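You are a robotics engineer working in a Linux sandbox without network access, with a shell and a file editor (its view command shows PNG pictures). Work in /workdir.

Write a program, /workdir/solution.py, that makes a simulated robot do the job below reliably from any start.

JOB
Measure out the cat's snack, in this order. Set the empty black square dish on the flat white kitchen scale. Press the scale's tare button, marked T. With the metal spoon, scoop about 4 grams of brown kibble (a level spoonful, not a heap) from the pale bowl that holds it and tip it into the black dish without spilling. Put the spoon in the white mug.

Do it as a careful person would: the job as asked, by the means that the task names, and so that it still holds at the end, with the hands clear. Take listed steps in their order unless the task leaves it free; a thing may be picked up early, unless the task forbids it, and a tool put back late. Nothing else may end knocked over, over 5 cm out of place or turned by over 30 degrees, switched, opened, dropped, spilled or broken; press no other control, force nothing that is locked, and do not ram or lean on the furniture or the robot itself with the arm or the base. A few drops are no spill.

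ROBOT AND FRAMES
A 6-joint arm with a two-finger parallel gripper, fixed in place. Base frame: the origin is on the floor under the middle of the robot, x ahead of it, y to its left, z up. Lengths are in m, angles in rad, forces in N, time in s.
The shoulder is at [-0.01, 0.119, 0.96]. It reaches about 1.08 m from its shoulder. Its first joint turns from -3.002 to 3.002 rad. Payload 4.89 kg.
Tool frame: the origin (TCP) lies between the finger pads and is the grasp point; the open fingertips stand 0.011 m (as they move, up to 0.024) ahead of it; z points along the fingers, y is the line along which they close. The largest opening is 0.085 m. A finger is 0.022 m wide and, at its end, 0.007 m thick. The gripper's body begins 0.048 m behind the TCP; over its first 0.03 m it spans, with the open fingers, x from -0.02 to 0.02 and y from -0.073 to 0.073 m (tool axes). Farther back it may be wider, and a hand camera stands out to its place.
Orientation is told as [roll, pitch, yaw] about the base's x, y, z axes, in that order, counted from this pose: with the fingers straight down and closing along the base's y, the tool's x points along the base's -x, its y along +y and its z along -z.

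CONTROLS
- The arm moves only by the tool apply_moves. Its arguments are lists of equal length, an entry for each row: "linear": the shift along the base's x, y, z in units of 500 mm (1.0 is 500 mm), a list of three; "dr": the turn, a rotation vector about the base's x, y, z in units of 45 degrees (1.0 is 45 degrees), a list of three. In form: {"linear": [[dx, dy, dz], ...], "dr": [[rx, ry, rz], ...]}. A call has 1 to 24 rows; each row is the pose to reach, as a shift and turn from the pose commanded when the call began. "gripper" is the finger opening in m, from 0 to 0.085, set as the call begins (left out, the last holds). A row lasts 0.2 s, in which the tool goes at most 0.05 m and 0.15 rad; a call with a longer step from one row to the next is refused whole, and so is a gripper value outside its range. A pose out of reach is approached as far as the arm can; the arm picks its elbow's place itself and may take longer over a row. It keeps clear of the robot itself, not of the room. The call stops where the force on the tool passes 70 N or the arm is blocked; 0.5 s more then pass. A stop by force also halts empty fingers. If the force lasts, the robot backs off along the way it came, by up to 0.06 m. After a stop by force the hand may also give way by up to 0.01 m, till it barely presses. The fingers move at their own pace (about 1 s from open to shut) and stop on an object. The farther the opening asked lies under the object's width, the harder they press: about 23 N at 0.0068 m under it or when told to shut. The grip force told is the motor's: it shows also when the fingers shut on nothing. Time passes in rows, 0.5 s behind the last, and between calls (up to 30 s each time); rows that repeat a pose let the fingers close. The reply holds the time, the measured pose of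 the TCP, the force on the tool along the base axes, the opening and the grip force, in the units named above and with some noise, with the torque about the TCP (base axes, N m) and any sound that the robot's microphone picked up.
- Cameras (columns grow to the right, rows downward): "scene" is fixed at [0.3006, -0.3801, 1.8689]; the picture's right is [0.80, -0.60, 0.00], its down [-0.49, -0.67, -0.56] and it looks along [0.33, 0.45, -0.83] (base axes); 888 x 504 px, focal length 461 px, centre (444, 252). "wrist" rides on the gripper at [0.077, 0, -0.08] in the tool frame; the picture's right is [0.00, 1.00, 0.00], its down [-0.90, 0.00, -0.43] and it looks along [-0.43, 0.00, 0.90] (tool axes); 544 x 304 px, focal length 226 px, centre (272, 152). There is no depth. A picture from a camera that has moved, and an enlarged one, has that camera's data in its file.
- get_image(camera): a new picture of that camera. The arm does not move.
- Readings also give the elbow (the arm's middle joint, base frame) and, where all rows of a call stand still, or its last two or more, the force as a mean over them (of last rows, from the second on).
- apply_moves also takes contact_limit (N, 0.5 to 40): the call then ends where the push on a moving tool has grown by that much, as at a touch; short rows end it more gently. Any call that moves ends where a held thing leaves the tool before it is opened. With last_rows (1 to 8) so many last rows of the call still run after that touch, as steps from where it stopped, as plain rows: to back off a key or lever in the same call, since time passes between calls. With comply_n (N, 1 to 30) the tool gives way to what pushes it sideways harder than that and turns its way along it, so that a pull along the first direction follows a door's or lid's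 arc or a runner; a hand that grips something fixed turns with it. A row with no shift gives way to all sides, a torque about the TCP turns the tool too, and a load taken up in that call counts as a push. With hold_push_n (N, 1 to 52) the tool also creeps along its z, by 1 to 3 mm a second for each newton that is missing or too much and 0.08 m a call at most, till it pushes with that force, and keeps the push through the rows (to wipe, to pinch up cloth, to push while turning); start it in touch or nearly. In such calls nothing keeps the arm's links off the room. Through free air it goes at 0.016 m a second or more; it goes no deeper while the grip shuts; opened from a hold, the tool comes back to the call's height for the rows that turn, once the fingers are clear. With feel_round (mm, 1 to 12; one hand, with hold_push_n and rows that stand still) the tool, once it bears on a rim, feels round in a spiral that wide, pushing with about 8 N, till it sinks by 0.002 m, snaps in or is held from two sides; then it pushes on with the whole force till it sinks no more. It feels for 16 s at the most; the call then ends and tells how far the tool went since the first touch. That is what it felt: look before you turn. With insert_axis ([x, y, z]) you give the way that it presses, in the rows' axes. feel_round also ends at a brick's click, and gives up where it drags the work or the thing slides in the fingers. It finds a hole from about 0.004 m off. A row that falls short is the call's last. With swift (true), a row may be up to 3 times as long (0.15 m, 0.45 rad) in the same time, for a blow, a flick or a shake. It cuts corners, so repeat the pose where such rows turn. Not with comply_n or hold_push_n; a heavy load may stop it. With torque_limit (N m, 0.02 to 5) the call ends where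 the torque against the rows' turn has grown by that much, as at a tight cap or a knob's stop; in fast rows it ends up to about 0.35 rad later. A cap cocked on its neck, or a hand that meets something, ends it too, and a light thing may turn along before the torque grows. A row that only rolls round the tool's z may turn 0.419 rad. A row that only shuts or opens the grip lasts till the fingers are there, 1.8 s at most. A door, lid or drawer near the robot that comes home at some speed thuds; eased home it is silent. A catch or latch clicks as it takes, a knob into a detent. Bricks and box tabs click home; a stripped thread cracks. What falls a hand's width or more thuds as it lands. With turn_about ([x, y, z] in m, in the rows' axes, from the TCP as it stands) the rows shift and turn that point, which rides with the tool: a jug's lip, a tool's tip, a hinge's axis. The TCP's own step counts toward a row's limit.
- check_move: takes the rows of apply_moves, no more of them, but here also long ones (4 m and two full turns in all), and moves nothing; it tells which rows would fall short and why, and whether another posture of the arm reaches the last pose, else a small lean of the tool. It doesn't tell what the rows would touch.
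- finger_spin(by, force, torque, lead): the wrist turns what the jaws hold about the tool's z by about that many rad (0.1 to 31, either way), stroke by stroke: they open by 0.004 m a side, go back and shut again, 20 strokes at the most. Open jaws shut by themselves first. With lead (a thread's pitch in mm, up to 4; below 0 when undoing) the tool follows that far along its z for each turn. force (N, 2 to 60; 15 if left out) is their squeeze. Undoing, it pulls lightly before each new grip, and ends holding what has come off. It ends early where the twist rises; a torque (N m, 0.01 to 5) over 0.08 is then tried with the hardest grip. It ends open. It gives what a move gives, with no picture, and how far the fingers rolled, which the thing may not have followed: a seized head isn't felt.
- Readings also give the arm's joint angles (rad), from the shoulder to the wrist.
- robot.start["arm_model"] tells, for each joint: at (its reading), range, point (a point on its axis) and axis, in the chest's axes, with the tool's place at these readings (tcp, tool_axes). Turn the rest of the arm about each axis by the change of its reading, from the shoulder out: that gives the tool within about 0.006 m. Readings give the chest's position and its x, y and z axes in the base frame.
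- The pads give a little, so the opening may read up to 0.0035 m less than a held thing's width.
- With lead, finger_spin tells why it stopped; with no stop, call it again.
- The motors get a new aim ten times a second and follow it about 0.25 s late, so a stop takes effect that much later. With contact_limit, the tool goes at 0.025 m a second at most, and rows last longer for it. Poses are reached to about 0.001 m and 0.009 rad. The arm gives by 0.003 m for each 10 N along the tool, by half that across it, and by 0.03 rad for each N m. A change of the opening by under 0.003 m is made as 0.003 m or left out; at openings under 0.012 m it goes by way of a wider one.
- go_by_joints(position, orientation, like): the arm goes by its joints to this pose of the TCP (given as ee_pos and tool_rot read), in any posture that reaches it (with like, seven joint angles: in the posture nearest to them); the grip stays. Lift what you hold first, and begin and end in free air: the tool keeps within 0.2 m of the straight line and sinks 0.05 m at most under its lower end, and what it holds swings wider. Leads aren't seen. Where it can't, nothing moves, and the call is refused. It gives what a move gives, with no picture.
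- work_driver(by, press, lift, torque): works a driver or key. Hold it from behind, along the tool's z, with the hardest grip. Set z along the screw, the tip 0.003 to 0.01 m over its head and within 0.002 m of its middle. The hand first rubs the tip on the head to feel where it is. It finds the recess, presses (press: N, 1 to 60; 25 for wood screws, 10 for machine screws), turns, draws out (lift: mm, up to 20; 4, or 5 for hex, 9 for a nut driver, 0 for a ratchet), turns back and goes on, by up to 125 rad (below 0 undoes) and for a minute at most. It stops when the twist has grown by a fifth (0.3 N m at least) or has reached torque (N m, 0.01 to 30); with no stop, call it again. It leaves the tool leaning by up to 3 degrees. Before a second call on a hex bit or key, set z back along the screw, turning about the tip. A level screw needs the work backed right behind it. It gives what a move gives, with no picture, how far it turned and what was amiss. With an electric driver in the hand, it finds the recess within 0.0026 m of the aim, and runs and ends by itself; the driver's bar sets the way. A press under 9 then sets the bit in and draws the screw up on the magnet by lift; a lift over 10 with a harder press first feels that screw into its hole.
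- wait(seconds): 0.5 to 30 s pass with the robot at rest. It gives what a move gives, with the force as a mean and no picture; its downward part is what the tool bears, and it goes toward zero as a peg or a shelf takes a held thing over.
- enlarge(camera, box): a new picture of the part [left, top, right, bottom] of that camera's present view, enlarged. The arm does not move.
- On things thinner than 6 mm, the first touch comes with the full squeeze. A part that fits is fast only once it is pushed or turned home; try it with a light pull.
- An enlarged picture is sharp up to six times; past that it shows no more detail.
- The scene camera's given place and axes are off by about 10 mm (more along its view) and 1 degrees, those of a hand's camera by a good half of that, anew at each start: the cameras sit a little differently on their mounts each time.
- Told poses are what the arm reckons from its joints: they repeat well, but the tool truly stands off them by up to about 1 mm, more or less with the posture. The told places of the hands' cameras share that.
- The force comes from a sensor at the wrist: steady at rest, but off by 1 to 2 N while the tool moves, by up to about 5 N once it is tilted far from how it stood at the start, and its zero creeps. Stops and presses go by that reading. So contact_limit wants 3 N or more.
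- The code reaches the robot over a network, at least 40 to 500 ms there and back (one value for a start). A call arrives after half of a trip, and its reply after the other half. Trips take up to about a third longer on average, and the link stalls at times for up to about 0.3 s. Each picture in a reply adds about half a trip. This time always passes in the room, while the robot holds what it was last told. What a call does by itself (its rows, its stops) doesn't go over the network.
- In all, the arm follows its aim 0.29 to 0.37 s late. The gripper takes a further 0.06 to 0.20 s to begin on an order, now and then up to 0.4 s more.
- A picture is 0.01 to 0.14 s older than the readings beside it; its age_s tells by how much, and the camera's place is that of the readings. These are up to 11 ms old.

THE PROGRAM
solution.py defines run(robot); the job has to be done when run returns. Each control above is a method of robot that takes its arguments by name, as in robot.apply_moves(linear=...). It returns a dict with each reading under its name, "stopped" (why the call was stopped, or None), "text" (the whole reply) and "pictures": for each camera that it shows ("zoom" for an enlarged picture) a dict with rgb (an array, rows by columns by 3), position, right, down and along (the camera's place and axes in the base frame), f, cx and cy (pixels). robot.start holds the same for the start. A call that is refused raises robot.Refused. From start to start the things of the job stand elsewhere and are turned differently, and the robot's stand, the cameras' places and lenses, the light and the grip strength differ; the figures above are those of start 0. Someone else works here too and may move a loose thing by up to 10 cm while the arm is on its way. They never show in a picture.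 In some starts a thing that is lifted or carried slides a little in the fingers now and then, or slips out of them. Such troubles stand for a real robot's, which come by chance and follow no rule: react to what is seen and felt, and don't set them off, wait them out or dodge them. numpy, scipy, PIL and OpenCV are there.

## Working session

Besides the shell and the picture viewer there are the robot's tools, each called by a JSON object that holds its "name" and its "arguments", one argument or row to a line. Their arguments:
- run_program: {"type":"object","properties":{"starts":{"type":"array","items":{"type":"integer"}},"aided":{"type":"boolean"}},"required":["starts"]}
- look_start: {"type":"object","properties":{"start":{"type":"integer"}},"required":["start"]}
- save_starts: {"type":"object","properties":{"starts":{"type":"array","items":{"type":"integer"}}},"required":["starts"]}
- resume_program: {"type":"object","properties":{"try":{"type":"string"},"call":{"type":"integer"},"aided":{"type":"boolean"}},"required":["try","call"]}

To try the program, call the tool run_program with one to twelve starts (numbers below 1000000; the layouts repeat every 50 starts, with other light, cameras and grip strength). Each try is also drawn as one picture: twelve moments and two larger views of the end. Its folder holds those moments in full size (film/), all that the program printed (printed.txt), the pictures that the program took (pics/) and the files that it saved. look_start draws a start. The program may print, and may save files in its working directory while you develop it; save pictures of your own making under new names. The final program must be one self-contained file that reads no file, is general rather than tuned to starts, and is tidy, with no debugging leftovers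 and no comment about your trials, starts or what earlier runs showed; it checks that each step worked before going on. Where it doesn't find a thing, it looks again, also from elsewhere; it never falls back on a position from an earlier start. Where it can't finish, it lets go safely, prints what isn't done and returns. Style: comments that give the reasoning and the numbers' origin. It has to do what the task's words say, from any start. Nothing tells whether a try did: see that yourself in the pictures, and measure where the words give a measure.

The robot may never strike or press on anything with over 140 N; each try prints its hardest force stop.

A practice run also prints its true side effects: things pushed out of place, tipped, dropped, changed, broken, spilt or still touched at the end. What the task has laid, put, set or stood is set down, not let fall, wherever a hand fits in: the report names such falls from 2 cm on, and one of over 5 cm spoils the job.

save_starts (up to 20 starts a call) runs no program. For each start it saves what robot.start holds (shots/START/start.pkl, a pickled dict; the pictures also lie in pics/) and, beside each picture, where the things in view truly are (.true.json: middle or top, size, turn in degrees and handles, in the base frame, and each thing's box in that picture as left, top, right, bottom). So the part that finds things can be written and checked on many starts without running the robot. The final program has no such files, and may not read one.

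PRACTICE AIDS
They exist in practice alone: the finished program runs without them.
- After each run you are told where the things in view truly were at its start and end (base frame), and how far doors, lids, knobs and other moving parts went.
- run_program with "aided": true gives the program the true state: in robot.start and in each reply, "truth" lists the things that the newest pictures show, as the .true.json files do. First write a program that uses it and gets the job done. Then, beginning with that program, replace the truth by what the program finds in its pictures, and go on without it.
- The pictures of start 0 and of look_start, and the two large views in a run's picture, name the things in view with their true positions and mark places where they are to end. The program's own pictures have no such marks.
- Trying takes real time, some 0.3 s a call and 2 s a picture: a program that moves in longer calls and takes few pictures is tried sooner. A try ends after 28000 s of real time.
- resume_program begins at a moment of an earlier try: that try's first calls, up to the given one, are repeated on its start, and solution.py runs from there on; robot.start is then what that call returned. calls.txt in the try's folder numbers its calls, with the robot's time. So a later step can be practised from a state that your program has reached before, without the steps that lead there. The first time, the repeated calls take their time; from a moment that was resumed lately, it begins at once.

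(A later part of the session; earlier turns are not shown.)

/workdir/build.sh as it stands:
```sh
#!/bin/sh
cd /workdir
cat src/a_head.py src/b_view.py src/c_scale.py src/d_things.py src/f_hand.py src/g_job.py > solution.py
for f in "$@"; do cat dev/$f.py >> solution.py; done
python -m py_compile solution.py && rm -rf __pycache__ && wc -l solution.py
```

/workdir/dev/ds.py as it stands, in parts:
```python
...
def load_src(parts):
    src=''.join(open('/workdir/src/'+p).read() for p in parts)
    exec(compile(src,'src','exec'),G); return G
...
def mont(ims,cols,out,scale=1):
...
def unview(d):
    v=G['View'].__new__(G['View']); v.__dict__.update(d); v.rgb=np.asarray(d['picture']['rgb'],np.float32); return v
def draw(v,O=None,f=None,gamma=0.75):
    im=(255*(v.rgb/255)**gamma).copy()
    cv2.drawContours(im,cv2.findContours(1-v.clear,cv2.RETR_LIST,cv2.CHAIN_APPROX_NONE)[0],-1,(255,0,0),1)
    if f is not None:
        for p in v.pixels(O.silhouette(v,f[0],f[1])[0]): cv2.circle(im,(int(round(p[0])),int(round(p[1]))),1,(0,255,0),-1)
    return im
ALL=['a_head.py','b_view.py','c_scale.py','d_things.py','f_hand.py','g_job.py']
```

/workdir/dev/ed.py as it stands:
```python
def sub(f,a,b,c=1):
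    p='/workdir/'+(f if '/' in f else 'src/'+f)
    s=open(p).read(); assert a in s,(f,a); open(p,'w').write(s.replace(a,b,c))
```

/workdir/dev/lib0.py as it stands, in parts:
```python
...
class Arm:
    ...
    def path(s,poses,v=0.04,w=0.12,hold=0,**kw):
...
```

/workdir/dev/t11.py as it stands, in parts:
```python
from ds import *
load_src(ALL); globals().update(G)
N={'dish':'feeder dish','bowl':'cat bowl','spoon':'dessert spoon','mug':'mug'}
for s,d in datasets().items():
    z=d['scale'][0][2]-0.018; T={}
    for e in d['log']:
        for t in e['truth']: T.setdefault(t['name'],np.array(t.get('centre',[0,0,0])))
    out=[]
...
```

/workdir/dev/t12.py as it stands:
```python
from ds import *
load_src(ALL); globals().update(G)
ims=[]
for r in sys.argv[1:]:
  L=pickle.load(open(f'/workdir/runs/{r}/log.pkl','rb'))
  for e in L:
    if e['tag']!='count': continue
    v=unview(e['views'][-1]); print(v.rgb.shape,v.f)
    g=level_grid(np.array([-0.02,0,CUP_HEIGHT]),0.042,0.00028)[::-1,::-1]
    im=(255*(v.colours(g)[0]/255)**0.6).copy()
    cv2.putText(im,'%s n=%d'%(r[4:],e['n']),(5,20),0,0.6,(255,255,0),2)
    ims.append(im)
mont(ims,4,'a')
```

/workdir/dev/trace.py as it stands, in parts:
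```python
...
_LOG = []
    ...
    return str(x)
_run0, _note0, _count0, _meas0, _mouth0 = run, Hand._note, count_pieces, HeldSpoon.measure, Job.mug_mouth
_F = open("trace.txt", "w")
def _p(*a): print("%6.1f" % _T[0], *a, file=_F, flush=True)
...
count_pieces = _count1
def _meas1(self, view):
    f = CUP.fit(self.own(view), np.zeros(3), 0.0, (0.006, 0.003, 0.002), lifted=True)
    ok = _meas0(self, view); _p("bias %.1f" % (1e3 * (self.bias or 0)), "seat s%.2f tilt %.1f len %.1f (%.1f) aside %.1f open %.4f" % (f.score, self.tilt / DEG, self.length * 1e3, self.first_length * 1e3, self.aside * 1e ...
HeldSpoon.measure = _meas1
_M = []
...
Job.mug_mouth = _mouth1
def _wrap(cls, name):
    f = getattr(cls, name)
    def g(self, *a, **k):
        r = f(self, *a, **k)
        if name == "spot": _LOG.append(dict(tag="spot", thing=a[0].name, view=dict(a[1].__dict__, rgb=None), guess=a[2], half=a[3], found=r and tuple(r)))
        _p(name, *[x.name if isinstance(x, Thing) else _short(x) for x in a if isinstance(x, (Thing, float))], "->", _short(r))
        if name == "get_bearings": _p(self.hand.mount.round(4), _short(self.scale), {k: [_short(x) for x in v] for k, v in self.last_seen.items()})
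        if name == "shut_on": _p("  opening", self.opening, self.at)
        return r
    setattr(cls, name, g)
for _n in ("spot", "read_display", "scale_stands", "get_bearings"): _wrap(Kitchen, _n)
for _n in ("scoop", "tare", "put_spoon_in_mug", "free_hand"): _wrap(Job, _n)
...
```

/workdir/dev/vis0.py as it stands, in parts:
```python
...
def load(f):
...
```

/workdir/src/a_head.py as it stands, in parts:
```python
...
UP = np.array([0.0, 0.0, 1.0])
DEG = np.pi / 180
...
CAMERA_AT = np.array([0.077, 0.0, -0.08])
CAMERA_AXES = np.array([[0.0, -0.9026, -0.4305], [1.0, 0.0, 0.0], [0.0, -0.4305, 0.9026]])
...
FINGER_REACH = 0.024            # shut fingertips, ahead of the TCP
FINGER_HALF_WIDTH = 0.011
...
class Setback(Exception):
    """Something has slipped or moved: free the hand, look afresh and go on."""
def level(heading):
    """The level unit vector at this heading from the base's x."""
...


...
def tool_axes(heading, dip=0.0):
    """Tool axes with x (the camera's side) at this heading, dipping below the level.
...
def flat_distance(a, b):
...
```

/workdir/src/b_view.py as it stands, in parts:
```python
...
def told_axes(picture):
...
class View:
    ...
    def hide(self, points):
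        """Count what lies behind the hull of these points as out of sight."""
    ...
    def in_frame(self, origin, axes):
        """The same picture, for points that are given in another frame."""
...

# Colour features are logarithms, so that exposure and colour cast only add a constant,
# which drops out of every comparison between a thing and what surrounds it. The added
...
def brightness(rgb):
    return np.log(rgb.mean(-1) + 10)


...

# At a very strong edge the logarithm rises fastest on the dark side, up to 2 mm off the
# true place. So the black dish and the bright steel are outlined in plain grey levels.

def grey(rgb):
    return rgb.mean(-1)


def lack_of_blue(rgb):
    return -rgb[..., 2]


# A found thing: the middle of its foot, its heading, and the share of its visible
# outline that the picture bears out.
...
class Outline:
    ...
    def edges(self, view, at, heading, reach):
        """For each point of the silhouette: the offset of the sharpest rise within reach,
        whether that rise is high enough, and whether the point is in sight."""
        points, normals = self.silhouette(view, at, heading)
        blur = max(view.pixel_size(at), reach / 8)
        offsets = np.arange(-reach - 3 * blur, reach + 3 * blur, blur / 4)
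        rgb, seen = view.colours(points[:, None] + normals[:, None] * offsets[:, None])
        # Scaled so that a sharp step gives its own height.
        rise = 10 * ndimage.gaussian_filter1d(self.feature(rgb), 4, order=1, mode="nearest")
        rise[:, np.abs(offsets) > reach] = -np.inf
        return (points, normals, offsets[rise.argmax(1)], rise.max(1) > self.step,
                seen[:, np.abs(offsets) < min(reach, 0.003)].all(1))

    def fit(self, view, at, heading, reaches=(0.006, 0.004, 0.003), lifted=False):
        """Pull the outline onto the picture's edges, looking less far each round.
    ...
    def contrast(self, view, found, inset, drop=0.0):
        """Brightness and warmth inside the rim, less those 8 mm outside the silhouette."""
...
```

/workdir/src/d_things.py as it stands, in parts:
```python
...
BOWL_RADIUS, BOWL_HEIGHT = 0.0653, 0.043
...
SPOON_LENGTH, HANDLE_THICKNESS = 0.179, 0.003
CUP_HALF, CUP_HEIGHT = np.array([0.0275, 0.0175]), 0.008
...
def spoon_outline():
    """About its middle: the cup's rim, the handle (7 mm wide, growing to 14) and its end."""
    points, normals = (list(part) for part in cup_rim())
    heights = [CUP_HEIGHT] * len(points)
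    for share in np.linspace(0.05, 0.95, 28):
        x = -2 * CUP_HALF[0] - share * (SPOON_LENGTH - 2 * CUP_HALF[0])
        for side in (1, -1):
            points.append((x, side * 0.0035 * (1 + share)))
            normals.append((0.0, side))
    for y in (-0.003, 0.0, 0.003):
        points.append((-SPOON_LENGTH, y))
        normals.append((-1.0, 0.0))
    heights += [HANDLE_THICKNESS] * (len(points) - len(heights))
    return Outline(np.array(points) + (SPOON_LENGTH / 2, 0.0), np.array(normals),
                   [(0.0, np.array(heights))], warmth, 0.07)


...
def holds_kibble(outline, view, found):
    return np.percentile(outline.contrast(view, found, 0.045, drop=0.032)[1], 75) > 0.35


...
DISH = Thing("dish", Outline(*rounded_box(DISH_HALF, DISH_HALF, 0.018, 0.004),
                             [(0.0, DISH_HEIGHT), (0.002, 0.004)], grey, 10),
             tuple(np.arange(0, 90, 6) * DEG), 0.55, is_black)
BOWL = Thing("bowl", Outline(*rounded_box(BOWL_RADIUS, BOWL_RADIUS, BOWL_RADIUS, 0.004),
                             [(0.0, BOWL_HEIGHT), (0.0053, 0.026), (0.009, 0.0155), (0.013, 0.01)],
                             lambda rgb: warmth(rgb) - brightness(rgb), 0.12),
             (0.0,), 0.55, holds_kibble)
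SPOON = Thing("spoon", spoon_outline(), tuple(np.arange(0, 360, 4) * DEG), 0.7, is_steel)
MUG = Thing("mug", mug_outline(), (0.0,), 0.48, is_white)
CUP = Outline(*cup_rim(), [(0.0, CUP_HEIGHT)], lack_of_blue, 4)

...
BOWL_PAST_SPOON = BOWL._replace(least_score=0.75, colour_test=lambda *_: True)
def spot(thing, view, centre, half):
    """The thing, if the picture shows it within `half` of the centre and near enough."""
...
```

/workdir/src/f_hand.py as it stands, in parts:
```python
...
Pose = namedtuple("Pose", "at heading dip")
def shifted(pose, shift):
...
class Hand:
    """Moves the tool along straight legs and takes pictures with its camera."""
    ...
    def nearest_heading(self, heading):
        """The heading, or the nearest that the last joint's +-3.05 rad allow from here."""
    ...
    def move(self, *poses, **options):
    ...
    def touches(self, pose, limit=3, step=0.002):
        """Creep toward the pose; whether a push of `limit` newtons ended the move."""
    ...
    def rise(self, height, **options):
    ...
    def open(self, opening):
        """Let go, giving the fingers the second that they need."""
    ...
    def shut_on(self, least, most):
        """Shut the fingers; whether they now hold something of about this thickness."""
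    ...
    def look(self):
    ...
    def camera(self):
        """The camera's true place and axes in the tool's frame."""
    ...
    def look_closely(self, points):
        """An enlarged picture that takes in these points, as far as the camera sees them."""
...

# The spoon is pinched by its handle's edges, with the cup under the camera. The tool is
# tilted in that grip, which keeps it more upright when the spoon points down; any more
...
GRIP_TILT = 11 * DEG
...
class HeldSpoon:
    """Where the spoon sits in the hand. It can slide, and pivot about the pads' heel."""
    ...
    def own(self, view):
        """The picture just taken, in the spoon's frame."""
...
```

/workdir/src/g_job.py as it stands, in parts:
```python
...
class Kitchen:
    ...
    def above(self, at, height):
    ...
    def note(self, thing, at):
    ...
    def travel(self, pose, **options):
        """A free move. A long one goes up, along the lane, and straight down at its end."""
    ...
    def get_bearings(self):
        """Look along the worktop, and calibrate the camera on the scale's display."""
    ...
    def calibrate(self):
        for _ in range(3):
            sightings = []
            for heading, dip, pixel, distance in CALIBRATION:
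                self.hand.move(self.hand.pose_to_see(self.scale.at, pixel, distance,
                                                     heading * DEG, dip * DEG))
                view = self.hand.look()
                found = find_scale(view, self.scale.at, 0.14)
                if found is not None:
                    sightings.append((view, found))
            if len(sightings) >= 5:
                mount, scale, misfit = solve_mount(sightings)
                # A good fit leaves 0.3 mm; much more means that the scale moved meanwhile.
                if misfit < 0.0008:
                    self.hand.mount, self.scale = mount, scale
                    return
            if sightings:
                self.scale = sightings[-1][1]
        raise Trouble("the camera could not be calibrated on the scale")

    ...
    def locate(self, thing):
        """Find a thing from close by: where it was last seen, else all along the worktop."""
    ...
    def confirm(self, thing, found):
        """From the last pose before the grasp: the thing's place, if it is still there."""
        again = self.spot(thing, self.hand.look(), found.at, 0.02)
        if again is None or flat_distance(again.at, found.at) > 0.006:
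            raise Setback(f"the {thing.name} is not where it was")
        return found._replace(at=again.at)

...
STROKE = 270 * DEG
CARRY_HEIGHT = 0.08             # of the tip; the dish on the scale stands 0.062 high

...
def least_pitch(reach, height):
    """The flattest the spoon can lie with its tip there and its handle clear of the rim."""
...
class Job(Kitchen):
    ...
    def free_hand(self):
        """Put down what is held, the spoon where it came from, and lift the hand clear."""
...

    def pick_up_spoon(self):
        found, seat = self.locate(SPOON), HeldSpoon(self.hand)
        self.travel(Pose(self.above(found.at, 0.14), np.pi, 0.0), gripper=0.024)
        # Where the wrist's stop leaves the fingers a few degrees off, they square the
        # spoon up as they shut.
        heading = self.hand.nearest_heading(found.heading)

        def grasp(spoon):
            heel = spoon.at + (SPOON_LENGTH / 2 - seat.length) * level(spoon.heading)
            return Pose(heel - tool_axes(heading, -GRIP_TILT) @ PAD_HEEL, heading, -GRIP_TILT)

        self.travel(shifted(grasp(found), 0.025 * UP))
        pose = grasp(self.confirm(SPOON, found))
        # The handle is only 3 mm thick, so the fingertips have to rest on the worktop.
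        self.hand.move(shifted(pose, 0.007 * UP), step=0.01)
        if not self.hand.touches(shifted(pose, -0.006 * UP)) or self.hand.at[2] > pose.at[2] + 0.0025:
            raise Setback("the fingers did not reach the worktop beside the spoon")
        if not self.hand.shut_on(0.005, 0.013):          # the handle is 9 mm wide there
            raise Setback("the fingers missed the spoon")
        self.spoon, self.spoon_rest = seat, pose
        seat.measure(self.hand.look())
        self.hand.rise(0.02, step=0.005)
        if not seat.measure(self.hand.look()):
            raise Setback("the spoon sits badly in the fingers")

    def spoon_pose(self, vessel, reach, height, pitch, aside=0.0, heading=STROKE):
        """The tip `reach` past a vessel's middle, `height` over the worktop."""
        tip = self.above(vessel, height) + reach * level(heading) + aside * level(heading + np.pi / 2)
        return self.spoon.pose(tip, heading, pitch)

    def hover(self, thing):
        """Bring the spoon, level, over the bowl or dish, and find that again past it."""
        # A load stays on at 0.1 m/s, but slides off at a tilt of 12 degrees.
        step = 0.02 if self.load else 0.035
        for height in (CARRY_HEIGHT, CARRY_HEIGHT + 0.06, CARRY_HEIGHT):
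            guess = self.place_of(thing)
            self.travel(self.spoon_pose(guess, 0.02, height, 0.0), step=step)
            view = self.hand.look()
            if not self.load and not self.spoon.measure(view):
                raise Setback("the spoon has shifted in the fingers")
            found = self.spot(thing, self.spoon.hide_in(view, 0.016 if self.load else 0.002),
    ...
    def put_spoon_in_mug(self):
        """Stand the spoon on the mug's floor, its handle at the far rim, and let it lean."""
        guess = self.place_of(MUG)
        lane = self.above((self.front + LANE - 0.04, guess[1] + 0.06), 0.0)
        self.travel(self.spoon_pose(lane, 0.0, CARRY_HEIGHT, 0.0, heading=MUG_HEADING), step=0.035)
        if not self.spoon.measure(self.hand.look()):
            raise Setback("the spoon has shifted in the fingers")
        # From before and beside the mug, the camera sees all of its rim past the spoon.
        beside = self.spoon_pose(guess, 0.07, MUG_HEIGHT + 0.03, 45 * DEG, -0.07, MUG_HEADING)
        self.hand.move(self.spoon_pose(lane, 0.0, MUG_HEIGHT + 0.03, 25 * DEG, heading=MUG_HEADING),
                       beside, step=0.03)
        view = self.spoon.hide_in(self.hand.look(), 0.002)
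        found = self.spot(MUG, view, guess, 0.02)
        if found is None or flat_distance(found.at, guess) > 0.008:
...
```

```bash
cd /workdir && python - <<'E'
import sys; sys.path.insert(0,'dev')
from ed import sub
sub('b_view.py','''        return (points, normals, offsets[rise.argmax(1)], rise.max(1) > self.step,
''','''        # A logarithm rises fastest on an edge's dark side, so the plain colours place it.
        change = ndimage.gaussian_filter1d(rgb, 4, axis=1, order=1, mode="nearest")
        near = np.abs(offsets - offsets[rise.argmax(1), None]) <= 1.5 * blur
        steepest = (np.linalg.norm(change, axis=-1) * near).argmax(1)
        return (points, normals, offsets[steepest], rise.max(1) > self.step,
''')
sub('b_view.py','''# At a very strong edge the logarithm rises fastest on the dark side, up to 2 mm off the
# true place. So the black dish and the bright steel are outlined in plain grey levels.

def grey(rgb):
    return rgb.mean(-1)


def lack_of_blue(rgb):
    return -rgb[..., 2]


''','')
sub('b_view.py','''# Colour features are logarithms''','''def grey(rgb):
    return rgb.mean(-1)


# Colour features are logarithms''')
sub('b_view.py','np.log(rgb.mean(-1) + 10)','np.log(grey(rgb) + 10)')
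sub('d_things.py','(0.002, 0.004)], grey, 10)','(0.002, 0.004)], brightness, 0.2)')
sub('d_things.py','lack_of_blue, 4)','warmth, 0.07)')
E
cd dev; python t11.py; cat > t14.py <<'E'
from ds import *
load_src(ALL); globals().update(G)
import types
TH={t.name:t for t in (DISH,BOWL,SPOON,MUG)}
for r,ln in (('016_start1',.087),('016_start16',.091),('017_start1',.087),('017_start2',.0864)):
  L=pickle.load(open(f'/workdir/runs/{r}/log.pkl','rb'))
  E=[e for e in L if e['tag']=='spot' and e['thing']=='bowl' and e['half']==0.13][:9]; out=[]
  for e in E:
        v=unview(e['view']); v.clear=np.ones_like(v.clear); p=v.picture
        axes=told_axes(p)@CAMERA_AXES.T; at=np.asarray(p['position'])-axes@CAMERA_AT
        s=HeldSpoon.__new__(HeldSpoon); s.hand=types.SimpleNamespace(at=at,axes=axes); s.tilt=GRIP_TILT; s.aside=0; s.length=ln
        g=CUP.fit(s.own(v),np.zeros(3),0.0,(0.006,0.003,0.002),lifted=True)
        out.append('%.1f/%.1f(%.2f)'%(g.at[2]*1e3,g.at[0]*1e3,g.score))
  print(r,' '.join(out))
for r in ('017_start3','016_start16','017_start1','017_start2'):
  L=pickle.load(open(f'/workdir/runs/{r}/log.pkl','rb')); out=[]; ims=[]
  for e in [e for e in L if e['tag']=='spot' and e['found'] is not None][:16]:
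    v=unview(e['view']); f=spot(TH[e['thing']],v,np.r_[e['guess'][:2],e['found'][0][2]],e['half'])
    out.append('%s %.2f>%s'%(e['thing'],e['found'][2],'None' if f is None else '%.2f d%.1f'%(f.score,1e3*flat_distance(f.at,e['found'][0]))))
    if r=='017_start3' and e['thing']=='dish': ims.append(draw(v,DISH.outline,f,0.6))
  print(r,'; '.join(out))
  if ims: mont(ims[1:5],2,'a')
E
python t14.py
```

```text
1 dish 0.97 e0; dish 0.99 e0; bowl 0.98 e2; spoon 0.99 e1; mug 0.73 e18
2 dish 0.96 e1; dish 0.83 e3; bowl 1.00 e2; spoon 0.91 e1; mug 0.68 e18
3 dish 1.00 e3; dish 0.98 e1; bowl 0.83 e1; spoon 0.99 e2; spoon 0.98 e1; mug 0.63 e20
5 dish 0.96 e0; dish 0.63 e13; bowl 1.00 e1; bowl 1.00 e2; spoon 1.00 e1; mug 0.74 e18
6 dish 0.84 e2; dish 0.90 e2; bowl 0.91 e0; spoon 0.98 e2; spoon 0.99 e1; mug 0.66 e21
7 dish 0.93 e3; dish 0.98 e2; bowl 1.00 e3; spoon 0.83 e2; mug 0.62 e17
9 dish 0.92 e2; dish 0.80 e2; bowl 0.88 e1; spoon 0.98 e1; mug 0.69 e18
13 dish 0.98 e2; dish 0.99 e1; bowl 0.97 e3; bowl 1.00 e1; spoon 1.00 e2; mug 0.76 e19; mug 0.49 e19
17 dish 0.98 e1; bowl 1.00 e3; bowl 1.00 e1; spoon 0.92 e1; mug 0.72 e17; mug 0.59 e17
18 dish 1.00 e1; bowl 0.88 e1; bowl 0.95 e1; spoon 0.98 e1; spoon 0.98 e3; mug 0.63 e19
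016_start1 2.1/-0.1(0.95) 1.1/0.1(0.82) 1.7/-0.1(0.91) 1.8/-0.1(0.91) 1.1/0.1(0.86) 1.8/-0.1(0.93) 1.2/0.1(0.89) 1.3/0.2(0.93) 1.8/0.0(0.89)
016_start16 2.3/-0.2(0.91) 1.5/-0.1(0.93) 2.4/-0.2(0.91) 2.8/0.0(0.84) 1.5/0.2(0.91) 2.5/0.0(0.89) 2.5/0.6(0.86) 2.1/0.6(0.93) 2.6/0.5(0.86)
017_start1 1.4/0.7(0.84) 2.2/1.3(0.77) 1.4/0.9(0.89) 2.1/1.0(0.84)
017_start2 -1.3/0.3(0.91) -0.9/0.3(0.89) -0.8/0.4(0.86) -0.5/0.3(0.82)
017_start3 dish 1.00>1.00 d0.0; bowl 0.78>0.78 d0.3; dish 0.96>0.95 d0.0; dish 0.69>0.69 d0.0; dish 0.97>0.98 d0.0; bowl 0.81>0.80 d0.3; dish 0.74>0.77 d0.0; dish 0.97>0.97 d0.0; bowl 0.79>0.81 d0.4; dish 0.75>0.77 d0.0; dish 0.97>0.98 d0.0; bowl 0.81>0.80 d0.3; dish 0.76>0.78 d0.0; dish 0.97>0.97 d0.1; bowl 0.80>0.80 d0.3; dish 0.74>0.74 d0.0
016_start16 dish 1.00>1.00 d0.1; bowl 1.00>1.00 d0.2; dish 0.85>0.94 d0.8; dish 1.00>1.00 d0.3; bowl 1.00>1.00 d0.1; dish 0.84>0.95 d0.8; dish 0.58>1.00 d1.7; bowl 1.00>1.00 d0.2; mug 0.70>0.72 d0.5; mug 0.80>0.81 d0.6; spoon 0.89>0.87 d0.3; spoon 0.92>0.92 d0.3; dish 0.78>1.00 d1.1; bowl 1.00>1.00 d0.2; mug 0.77>0.78 d0.5; spoon 0.92>0.88 d0.4
017_start1 dish 1.00>1.00 d0.3; bowl 1.00>1.00 d0.1; dish 0.97>0.94 d0.1; dish 1.00>1.00 d0.0; bowl 1.00>1.00 d0.1; mug 0.79>0.81 d0.4; spoon 0.97>0.97 d0.4; spoon 0.93>0.93 d0.2; bowl 1.00>None; bowl 1.00>None; bowl 1.00>None; bowl 1.00>None; dish 0.92>0.94 d0.0; dish 1.00>1.00 d0.1
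017_start2 dish 1.00>1.00 d0.1; bowl 1.00>1.00 d0.2; dish 0.95>0.95 d0.0; dish 1.00>1.00 d0.0; bowl 1.00>1.00 d0.2; mug 0.68>0.72 d0.2; spoon 1.00>1.00 d0.3; spoon 1.00>1.00 d0.4; bowl 1.00>None; bowl 1.00>None; bowl 1.00>None; bowl 1.00>None; dish 0.96>1.00 d0.1; dish 1.00>1.00 d0.0; bowl 1.00>1.00 d0.1; mug 0.73>0.77 d0.3
```

View /workdir/view/a.png

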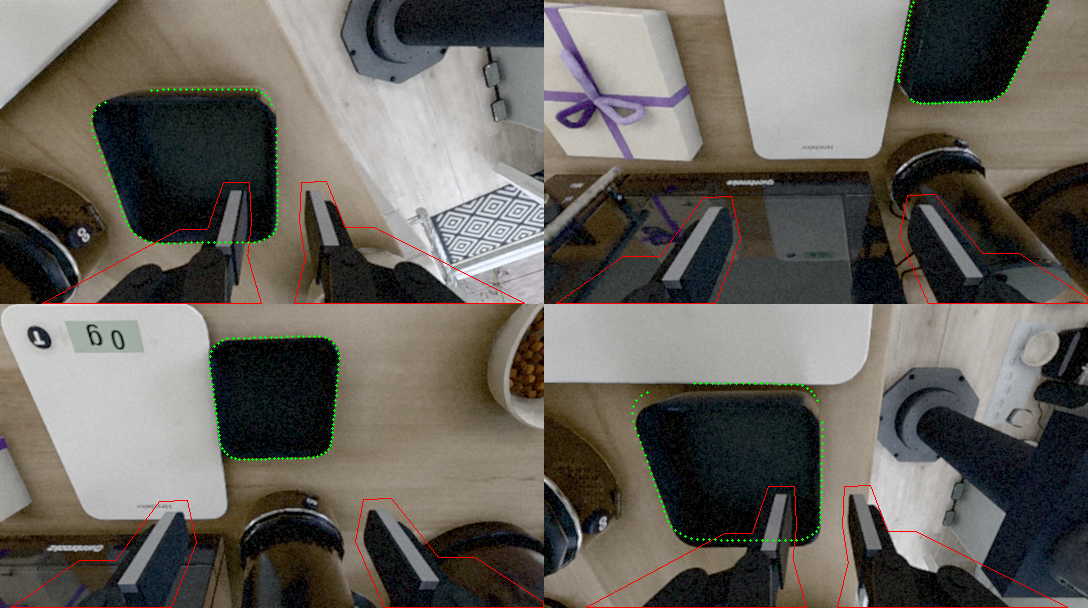

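```bash
cd /workdir && python - <<'E'
import sys; sys.path.insert(0,'dev')
from ed import sub
s=open('src/f_hand.py').read()
s=s[:s.index('# The spoon is pinched by')]+'''# The spoon is pinched by its handle's edges, with the cup under the camera. A grip is
# the point of the tool's frame that the handle's underside passes through, that point's
# distance from the tip, and the tool's tilt against the spoon.
Grip = namedtuple("Grip", "pinch length tilt")

# On the worktop only the pads' last 3 mm get a hold: the heel of the fingertips rests
# beside the handle. Any more tilt would leave too little pad on the edge.
EDGE_GRIP = Grip(np.array([-FINGER_HALF_WIDTH, 0.0, FINGER_REACH]), 0.086, 11 * DEG)
# With room under the handle it lies 11 mm deep in the pads, at about its point of
# balance. The tilt keeps the tool more upright when the spoon points down.
FULL_GRIP = Grip(np.array([0.0, 0.0, 0.013]), 0.076, 25 * DEG)


class HeldSpoon:
    """Where the spoon sits in the hand: as it was gripped, plus what it has slid since."""

    def __init__(self, hand, grip):
        self.hand, self.grip = hand, grip
        sin, cos = np.sin(grip.tilt), np.cos(grip.tilt)
        self.axes = np.array([[cos, 0.0, sin], [0.0, -1.0, 0.0], [sin, 0.0, -cos]])
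        self.slide = np.zeros(3)        # in the spoon's axes
        self.height_error = None

    def in_tool(self, points):
        along = np.asarray(points) + self.slide + (self.grip.length, 0.0, 0.0)
        return self.grip.pinch + along @ self.axes.T

    def in_base(self, points):
        return self.hand.at + self.in_tool(points) @ self.hand.axes.T

    def own(self, view):
        """The picture just taken, in the spoon's frame."""
        return view.in_frame(self.in_base(np.zeros(3)), self.hand.axes @ self.axes)

    def pose(self, tip, heading, pitch):
        """The tool's pose for the spoon's tip at this point, pitched down by so much."""
        dip = pitch - self.grip.tilt
        return Pose(tip - tool_axes(heading, dip) @ self.in_tool(CUP_HEIGHT * UP), heading, dip)

    def measure(self):
        """Take the slide from the cup's rim in a picture; whether the grip is still good.

        The cup's height only shows in its size. The first picture, taken while the spoon
        still lies on its support, tells how far off that reads.
        """
        box = [(x, y, CUP_HEIGHT) for x in (-0.068, 0.008) for y in (-0.025, 0.025)]
        view = self.own(self.hand.look_closely(self.in_base(box)))
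        found = max((CUP.fit(view, (x, 0.0, 0.0), 0.0, (0.005, 0.003, 0.002), lifted=True)
                     for x in (0.0, -0.006, 0.006)), key=lambda found: found.score)
        if found.score > 0.6:
            if self.height_error is None:
                self.height_error = found.at[2]
            self.slide += found.at - self.height_error * UP
        return bool(np.all(np.abs(self.slide) < (0.01, 0.006, 0.005)))

    def hide_in(self, view, margin):
        """Mask the handle, and the cup with this margin round it."""
        rim = CUP.rings[0] + margin * CUP.normals
        view.hide(self.in_base(rim))
        view.hide(self.in_base([(x, y, 0.002) for x in (-0.05, -0.12) for y in (-0.008, 0.008)]))
        return view
'''
open('src/f_hand.py','w').write(s)

sub('d_things.py','''    return np.percentile(outline.contrast(view, found, 0.045, drop=0.032)[1], 75) > 0.35''',
'''    floor = [outline.contrast(view, found, inset, drop=0.032)[1] for inset in (0.03, 0.04, 0.05)]
    return np.percentile(np.concatenate(floor), 85) > 0.35''')
sub('g_job.py','''        again = self.spot(thing, self.hand.look(), found.at, 0.02)
        if again is None or flat_distance(again.at, found.at) > 0.006:''','''        again = thing.outline.fit(self.hand.look(), found.at, found.heading, (0.004, 0.003, 0.002))
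        if again.score < 0.62 or flat_distance(again.at, found.at) > 0.006:''')
s=open('src/g_job.py').read()
a=s.index('    def pick_up_spoon(self):'); b=s.index('    def spoon_pose(')
s=s[:a]+'''    def pick_up_spoon(self):
        found, seat = self.locate(SPOON), HeldSpoon(self.hand, EDGE_GRIP)
        self.travel(Pose(self.above(found.at, 0.14), np.pi, 0.0), gripper=0.024)
        # Where the wrist's stop leaves the fingers a few degrees off, they square the
        # spoon up as they shut.
        heading = self.hand.nearest_heading(found.heading)

        def grasp(spoon):
            pinch = spoon.at + (SPOON_LENGTH / 2 - EDGE_GRIP.length) * level(spoon.heading)
            return seat.pose(pinch + EDGE_GRIP.length * level(heading) + CUP_HEIGHT * UP, heading, 0.0)

        self.travel(shifted(grasp(found), 0.025 * UP))
        pose = grasp(self.confirm(SPOON, found))
        # The handle is only 3 mm thick, so the fingertips have to rest on the worktop.
        self.hand.move(shifted(pose, 0.007 * UP), step=0.01)
        if not self.hand.touches(shifted(pose, -0.006 * UP)) or self.hand.at[2] > pose.at[2] + 0.0025:
            raise Setback("the fingers did not reach the worktop beside the spoon")
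        self.spoon_rest = pose
        self.shut_on_spoon(seat)

    def shut_on_spoon(self, seat):
        if not self.hand.shut_on(0.005, 0.013):          # the handle is 9 mm wide there
            raise Setback("the fingers missed the spoon")
        self.spoon = seat
        seat.measure()
        self.hand.rise(0.02, step=0.005)

    def take_full_grip(self, bowl):
        """Lay the spoon across the bowl's rim, and take it again with the fingers deeper."""
        def across(height):
            return self.spoon_pose(bowl, BOWL_RADIUS + CUP_HALF[0] - 0.003,
                                   BOWL_HEIGHT + CUP_HEIGHT + height, 0.0)

        self.hand.move(across(0.025), across(0.008), step=0.02)
        if not self.hand.touches(across(-0.008)):
            raise Setback("the spoon did not come to rest on the bowl")
        tip = self.spoon.in_base(CUP_HEIGHT * UP)
        self.spoon, seat = None, HeldSpoon(self.hand, FULL_GRIP)
        self.hand.open(0.018)
        self.hand.move(seat.pose(tip, STROKE, 0.0), step=0.005, turn=0.06)
        self.shut_on_spoon(seat)

'''+s[b:]
a=s.index('            view = self.hand.look()\n            if not self.load and not'); b=s.index('            if found is not None:\n                self.note(thing, found.at)\n                if height')
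s=s[:a]+'''            view = self.spoon.hide_in(self.hand.look(), 0.016 if self.load else 0.002)
            found = self.spot(thing, view, guess, 0.13)
'''+s[b:]
s=s.replace('CARRY_HEIGHT = 0.08 ','CARRY_HEIGHT = 0.095')
s=s.replace('self.spoon.measure(self.hand.look())','self.spoon.measure()')
open('src/g_job.py','w').write(s)
s=open('dev/trace.py').read()
a=s.index('def _meas1'); b=s.index('HeldSpoon.measure = _meas1')
s=s[:a]+'''def _meas1(self):
    ok = _meas0(self); _p("seat err %.1f slide" % (1e3 * (self.height_error or 0)), (1e3 * self.slide).round(1), "open %.4f" % self.hand.opening, ok)
    _LOG.append(dict(tag="seat", view=dict(self.own(_V[0]).__dict__, rgb=None), err=self.height_error)); return ok
_V = [None]; _view0 = Hand._view
def _view1(self, *a): _V[0] = _view0(self, *a); return _V[0]
Hand._view = _view1
'''+s[b:]
a=s.index('_M = []'); b=s.index('def _wrap')
s=s[:a]+s[b:]
s=s.replace(', _mouth0 =',' =').replace(', Job.mug_mouth\n','\n').replace('("spot", "read_display"','("spot", "confirm", "read_display"')
open('dev/trace.py','w').write(s)
E
cat > dev/exp1.py <<'E'

def _work(self):
    self.get_bearings(); self.locate(BOWL); self.pick_up_spoon()
    bowl = self.hover(BOWL_PAST_SPOON); self.spoon.measure()
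    self.take_full_grip(bowl); self.spoon.measure()
    for start in (0.014, 0.02, 0.008):
        bowl = self.hover(BOWL_PAST_SPOON); self.spoon.measure()
        floor, steep = 0.0115, 55 * DEG
        self.hand.move(self.spoon_pose(bowl, start, 0.06, 20 * DEG), self.spoon_pose(bowl, start - 0.002, 0.022, steep), step=0.025)
        self.hand.move(self.spoon_pose(bowl, start, floor, steep), step=0.004)
        path = [(reach, floor, steep + (least_pitch(reach, floor) - steep) * share) for share in (0.25, 0.5, 0.75, 1.0) for reach in [start + (0.04 - start) * share]]
        path += [(reach, height, least_pitch(reach, height)) for reach, height in ((0.045, 0.0145), (0.05, 0.017), (0.054, 0.024), (0.056, 0.035))]
        path += [(0.05, 0.05, 4 * DEG), (0.035, 0.065, 0)]
        self.hand.move(*(self.spoon_pose(bowl, *point) for point in path), step=0.007, turn=0.08)
        box = [(x, y, CUP_HEIGHT) for x in (-0.062, 0.02) for y in (-0.035, 0.035)]
        for pitch in (0, -10, -16, -22, -28, -5):
            self.hand.move(self.spoon_pose(bowl, 0.03, 0.065 + 0.16 * np.sin(-pitch * DEG) * 0.8, pitch * DEG), step=0.01, turn=0.06, hold=2)
            v = self.spoon.own(self.hand.look_closely(self.spoon.in_base(box)))
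            _LOG.append(dict(tag="count", n=pitch, views=[dict(v.__dict__, rgb=None)]))
        self.hand.move(*(self.spoon_pose(bowl, reach, height, pitch * DEG) for reach, height, pitch in ((0.025, 0.07, 0), (0.022, 0.032, 35), (0.022, 0.032, 55), (0.022, 0.07, 10))), step=0.02)
    self.free_hand()
Job.work = _work
E
./build.sh trace exp1
```

```text
1357 solution.py
```

{"name": "run_program", "arguments": {
  "starts": [1]
}}

```text
start 1: the program crashed; ended at 44 s after 27 calls; force stops 0; side effects: none; picture: runs/018_start1/film.png
truly, at the start (base frame, m): feeder dish middle [0.524, -0.095, 0.932], turned 81.0 degrees; kitchen scale pan top [0.618, -0.31, 0.928], turned -90.0 degrees; kitchen scale tare button middle [0.514, -0.365, 0.929], slid to -0.0 (shut 0.0, open 0.002); dessert spoon middle [0.529, 0.37, 0.914], turned 33.0 degrees; cat bowl middle [0.593, 0.082, 0.932], turned -85.0 degrees; mug middle [0.766, 0.274, 0.96], turned -120.0 degrees; kettle lid middle [0.818, 0.118, 1.125], turned to -0.0 degrees (shut 0.0, open 82.0); frother lid middle [0.735, -0.15, 1.098], turned -110.0 degrees; kettle middle [0.802, 0.141, 1.024], turned 125.0 degrees; frothing jug middle [0.743, -0.128, 1.022], turned -110.0 degrees; milk frother start button middle [0.677, -0.129, 0.941], slid to -0.0 (shut 0.0, open 0.002); kettle base middle [0.82, 0.115, 0.921], turned 125.0 degrees; milk frother middle [0.735, -0.15, 0.939], turned -110.0 degrees
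truly, at the end (base frame, m): feeder dish middle [0.524, -0.095, 0.932], turned 81.0 degrees; kitchen scale pan top [0.618, -0.31, 0.928], turned -90.0 degrees; kitchen scale tare button middle [0.514, -0.365, 0.929], slid to -0.0 (shut 0.0, open 0.002); dessert spoon middle [0.561, 0.318, 0.914], turned 33.0 degrees; cat bowl middle [0.593, 0.082, 0.932], turned -85.0 degrees; mug middle [0.766, 0.274, 0.96], turned -120.0 degrees; dishwasher program dial middle [0.418, 0.522, 0.767], turned to 0.0 degrees (shut 0.0, open 240.0); small tray middle [0.785, 0.31, 0.916], turned -85.0 degrees; kettle middle [0.802, 0.141, 1.024], turned 125.0 degrees; kettle switch middle [0.868, 0.216, 0.948], turned to 0.0 degrees (shut 0.0, open 14.0); kettle base middle [0.82, 0.115, 0.921], turned 125.0 degrees; kettle lid middle [0.818, 0.118, 1.125], turned to -0.0 degrees (shut 0.0, open 82.0)
truly, parts that move: kitchen scale tare button slides from 0 (shut) to 2 (open) mm: -0 at the start, -0 to -0 on the way, -0 at the end; kettle lid turns from 0 (shut) to 82 (open) degrees: -0 at the start, -0 to -0 on the way, -0 at the end; milk frother start button slides from 0 (shut) to 2 (open) mm: -0 at the start, -0 to -0 on the way, -0 at the end; kettle switch turns from 0 (shut) to 14 (open) degrees: 0 at the start, 0 to 0 on the way, 0 at the end; microwave door turns from 0 (shut) to 100 (open) degrees: 0 at the start, 0 to 0 on the way, 0 at the end; microwave power dial turns from 0 (shut) to 180 (open) degrees: 180 at the start, 180 to 180 on the way, 180 at the end; microwave timer dial turns from 0 (shut) to 300 (open) degrees: 0 at the start, 0 to 0 on the way, 0 at the end; microwave turntable turns from 0 (shut) to 90 (open) degrees: 0 at the start, 0 to 0 on the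 way, 0 at the end
counts []
Traceback (most recent call last):
  File "solution.py", line 1333, in run
    try: _run0(robot)
         ~~~~~^^^^^^^
  File "solution.py", line 1278, in run
    job.work()
    ~~~~~~~~^^
  File "solution.py", line 1338, in _work
    self.get_bearings(); self.locate(BOWL); self.pick_up_spoon()
                                            ~~~~~~~~~~~~~~~~~~^^
  File "solution.py", line 1097, in pick_up_spoon
    pose = grasp(self.confirm(SPOON, found))
                 ~~~~~~~~~~~~^^^^^^^^^^^^^^
  File "solution.py", line 1322, in g
    r = f(self, *a, **k)
  File "solution.py", line 903, in confirm
    raise Setback(f"the {thing.name} is not where it was")
<run_path>.Setback: the spoon is not where it was
```

```bash
cd /workdir && python - <<'E'
import sys; sys.path.insert(0,'dev')
from ed import sub
sub('dev/exp1.py','''    self.get_bearings(); self.locate(BOWL); self.pick_up_spoon()
''','''    self.get_bearings()
    while True:
        try: self.locate(BOWL); self.pick_up_spoon(); break
        except Setback as e: print(e); self.free_hand()
''')
E
./build.sh trace exp1
```

```text
1360 solution.py
```

{"name": "run_program", "arguments": {
  "starts": [1]
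}}

```text
start 1: the program ran to its end; ended at 157 s after 106 calls; force stops 0; side effects: none; picture: runs/019_start1/film.png
truly, at the start (base frame, m): feeder dish middle [0.524, -0.095, 0.932], turned 81.0 degrees; kitchen scale pan top [0.618, -0.31, 0.928], turned -90.0 degrees; kitchen scale tare button middle [0.514, -0.365, 0.929], slid to -0.0 (shut 0.0, open 0.002); dessert spoon middle [0.529, 0.37, 0.914], turned 33.0 degrees; cat bowl middle [0.593, 0.082, 0.932], turned -85.0 degrees; mug middle [0.766, 0.274, 0.96], turned -120.0 degrees; kettle lid middle [0.818, 0.118, 1.125], turned to -0.0 degrees (shut 0.0, open 82.0); frother lid middle [0.735, -0.15, 1.098], turned -110.0 degrees; kettle middle [0.802, 0.141, 1.024], turned 125.0 degrees; frothing jug middle [0.743, -0.128, 1.022], turned -110.0 degrees; milk frother start button middle [0.677, -0.129, 0.941], slid to -0.0 (shut 0.0, open 0.002); kettle base middle [0.82, 0.115, 0.921], turned 125.0 degrees; milk frother middle [0.735, -0.15, 0.939], turned -110.0 degrees
truly, at the end (base frame, m): feeder dish middle [0.524, -0.095, 0.932], turned 81.0 degrees; kitchen scale pan top [0.618, -0.31, 0.928], turned -90.0 degrees; kitchen scale tare button middle [0.514, -0.365, 0.929], slid to -0.0 (shut 0.0, open 0.002); dessert spoon middle [0.531, 0.367, 0.914], turned 33.0 degrees; cat bowl middle [0.593, 0.082, 0.932], turned -85.0 degrees; mug middle [0.766, 0.274, 0.96], turned -120.0 degrees; small tray middle [0.785, 0.31, 0.916], turned -85.0 degrees; dishwasher program dial middle [0.418, 0.522, 0.767], turned to 0.0 degrees (shut 0.0, open 240.0); kettle middle [0.802, 0.141, 1.024], turned 125.0 degrees; kettle switch middle [0.868, 0.216, 0.948], turned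 to 0.0 degrees (shut 0.0, open 14.0); kettle lid middle [0.818, 0.118, 1.125], turned to -0.0 degrees (shut 0.0, open 82.0); kettle base middle [0.82, 0.115, 0.921], turned 125.0 degrees
truly, parts that move: kitchen scale tare button slides from 0 (shut) to 2 (open) mm: -0 at the start, -0 to -0 on the way, -0 at the end; kettle lid turns from 0 (shut) to 82 (open) degrees: -0 at the start, -0 to -0 on the way, -0 at the end; milk frother start button slides from 0 (shut) to 2 (open) mm: -0 at the start, -0 to -0 on the way, -0 at the end; kettle switch turns from 0 (shut) to 14 (open) degrees: 0 at the start, 0 to 0 on the way, 0 at the end; microwave door turns from 0 (shut) to 100 (open) degrees: 0 at the start, 0 to 0 on the way, 0 at the end; microwave power dial turns from 0 (shut) to 180 (open) degrees: 180 at the start, 180 to 180 on the way, 180 at the end; microwave timer dial turns from 0 (shut) to 300 (open) degrees: 0 at the start, 0 to 0 on the way, 0 at the end; microwave turntable turns from 0 (shut) to 90 (open) degrees: 0 at the start, 0 to 0 on the way, 0 at the end
Not done: setting the dish on the scale; taring the scale; measuring out 4 g of kibble; putting the spoon in the mug. The scale last showed 0 g.
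counts []
```

```bash
cd /workdir && cut -c1-170 runs/019_start1/trace.txt | tail -n +3; cd dev; sed -i 's/mont(ims,4/mont(ims,int(os.environ.get("C",4))/; s/0.00028/float(os.environ.get("S",0.00028))/' t12.py; C=6 S=0.00036 python t12.py 019_start1 | sort | uniq -c
```

```text
  32.9 spot bowl 0.15 -> (0.5922 0.0817 0.9100 h-0.0 s1.00)
  36.3 spot spoon 0.15 -> (0.5287 0.3710 0.9100 h123.0 s0.95)
  42.2 confirm spoon -> (0.5288 0.3704 0.9100 h123.0 s0.95)
  45.7    stop: stopped in row 7: the force on the tool changed by as much as was asked; the commanded pos [0.5235 0.3786 0.9349] [-0.4 -0.2  0.7]
  48.2 shut_on 0.005 0.013 -> True
  48.2   opening 0.0094 [0.5235 0.3785 0.9352]
  48.2 seat err 1.1 slide [ 0.6 -0.1  0. ] open 0.0094 True
  56.7 spot bowl 0.13 -> (0.5928 0.0817 0.9100 h0.0 s1.00)
  56.7 seat err 1.1 slide [0.6 0.  0.3] open 0.0094 True
  60.9    stop: stopped in row 7: the force on the tool changed by as much as was asked; the commanded pos [0.5926 0.0723 0.9785] [0.5 0.4 0.9]
  66.7 shut_on 0.005 0.013 -> True
  66.7   opening 0.009 [0.5933 0.0737 0.9653]
  66.7 seat err 1.0 slide [-0.2  0.   0. ] open 0.0090 True
  68.6 seat err 1.0 slide [-0.1  0.1 -0.3] open 0.0090 True
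  70.8 spot bowl 0.13 -> (0.5924 0.0819 0.9100 h0.0 s1.00)
  70.8 seat err 1.0 slide [-0.2  0.1  0.3] open 0.0090 True
  96.0 spot bowl 0.13 -> (0.5924 0.0816 0.9100 h0.0 s1.00)
  96.0 seat err 1.0 slide [-0.1  0.2  0.1] open 0.0090 True
 120.9 spot bowl 0.13 -> (0.5926 0.0818 0.9100 h0.0 s1.00)
 120.9 seat err 1.0 slide [-0.   0.2  0.1] open 0.0090 True
 154.1    stop: stopped in row 8: the force on the tool changed by as much as was asked; the commanded pos [0.523  0.3784 0.9375] [-0.5  0.  -0.4]
 157.2 free_hand -> None
     18 (304, 544, 3) 419.1
```

View /workdir/view/a.png

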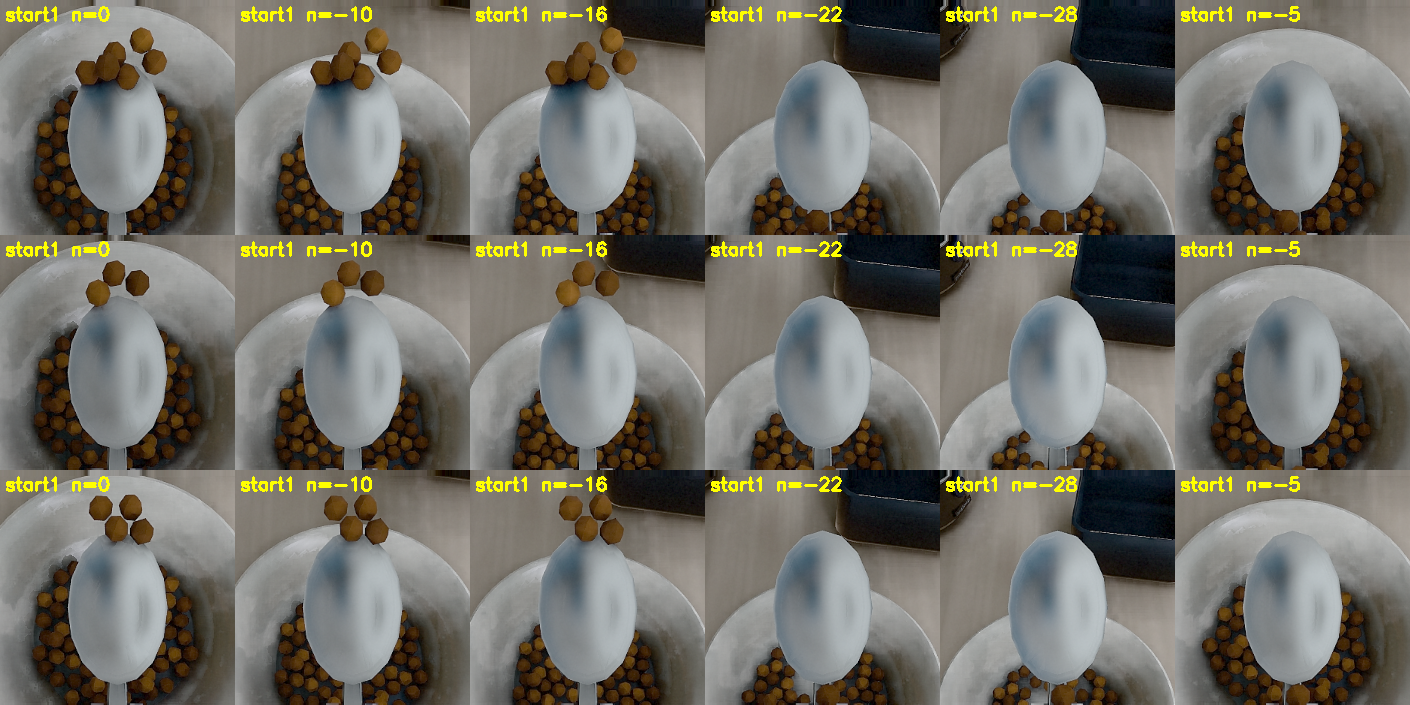

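```bash
cd /workdir && cat > dev/exp1.py <<'E'

def _work(self):
    self.get_bearings()
    V = [(0.0, 0.0, 0.007), (0.0, 0.0025, 0.007), (0.012, 0.0025, 0.007), (-0.01, 0.0, 0.007), (0.0, 0.0, 0.014), (0.012, 0.0025, 0.014), (0.0, 0.0025, 0.007), (0.0, 0.0, 0.007)]
    k = int(self.hand.focal * 10) % 4 * 2; V = V[k:] + V[:k]
    for _ in range(8):
      try:
        self.locate(BOWL); self.pick_up_spoon()
        bowl = self.hover(BOWL_PAST_SPOON); self.spoon.measure()
        self.take_full_grip(bowl); self.spoon.measure()
        while V:
            bowl = self.hover(BOWL_PAST_SPOON)
            if not self.spoon.measure(): self.take_full_grip(bowl); continue
            start, close, step = V.pop(0)
            floor, steep = 0.0115 - close, 55 * DEG
            self.hand.move(self.spoon_pose(bowl, start, 0.06, 30 * DEG), self.spoon_pose(bowl, start - 0.002, 0.022, steep), step=0.025)
            self.hand.move(self.spoon_pose(bowl, start, floor, steep), step=0.004)
            path = [(reach, floor, steep + (least_pitch(reach, floor) - steep) * share ** 1.5) for share in (0.25, 0.5, 0.75, 1.0) for reach in [start + (0.04 - start) * share]]
            path += [(reach, height, least_pitch(reach, height)) for reach, height in ((0.045 + close / 2, 0.0145 - close), (0.05 + close * .7, 0.017 - close * .7), (0.054 + close * .8, 0.024), (0.056 + close * .8, 0.035))]
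            path += [(0.052, 0.05, 2 * DEG), (0.042, 0.082, -4 * DEG)]
            self.hand.move(*(self.spoon_pose(bowl, *point) for point in path), step=step, turn=0.08 if step < 0.01 else 0.13)
            box = [(x, y, CUP_HEIGHT) for x in (-0.055, 0.02) for y in (-0.035, 0.035)]
            raw = self.hand.look_closely(self.spoon.in_base(box)); v = self.spoon.own(raw)
            _LOG.append(dict(tag="count", n="%d %.1f %d" % (start * 1e3, close * 1e3, step * 1e3), views=[dict(v.__dict__, rgb=None)], raw=dict(raw.__dict__, rgb=None), bowl=bowl))
            self.hand.move(*(self.spoon_pose(bowl, reach, height, pitch * DEG) for reach, height, pitch in ((0.01, 0.072, 0), (0.008, 0.06, 12), (0.005, 0.035, 45), (0.005, 0.035, 55), (0.01, 0.07, 20))), step=0.02)
        break
      except Setback as e: print(e); self.free_hand()
    self.free_hand()
Job.work = _work
E
./build.sh trace exp1; sed -i "s/'%s n=%d'%(r\[4:\],e\['n'\])/'%s: %s'%(r[9:],e['n'])/" dev/t12.py
```

```text
1364 solution.py
```

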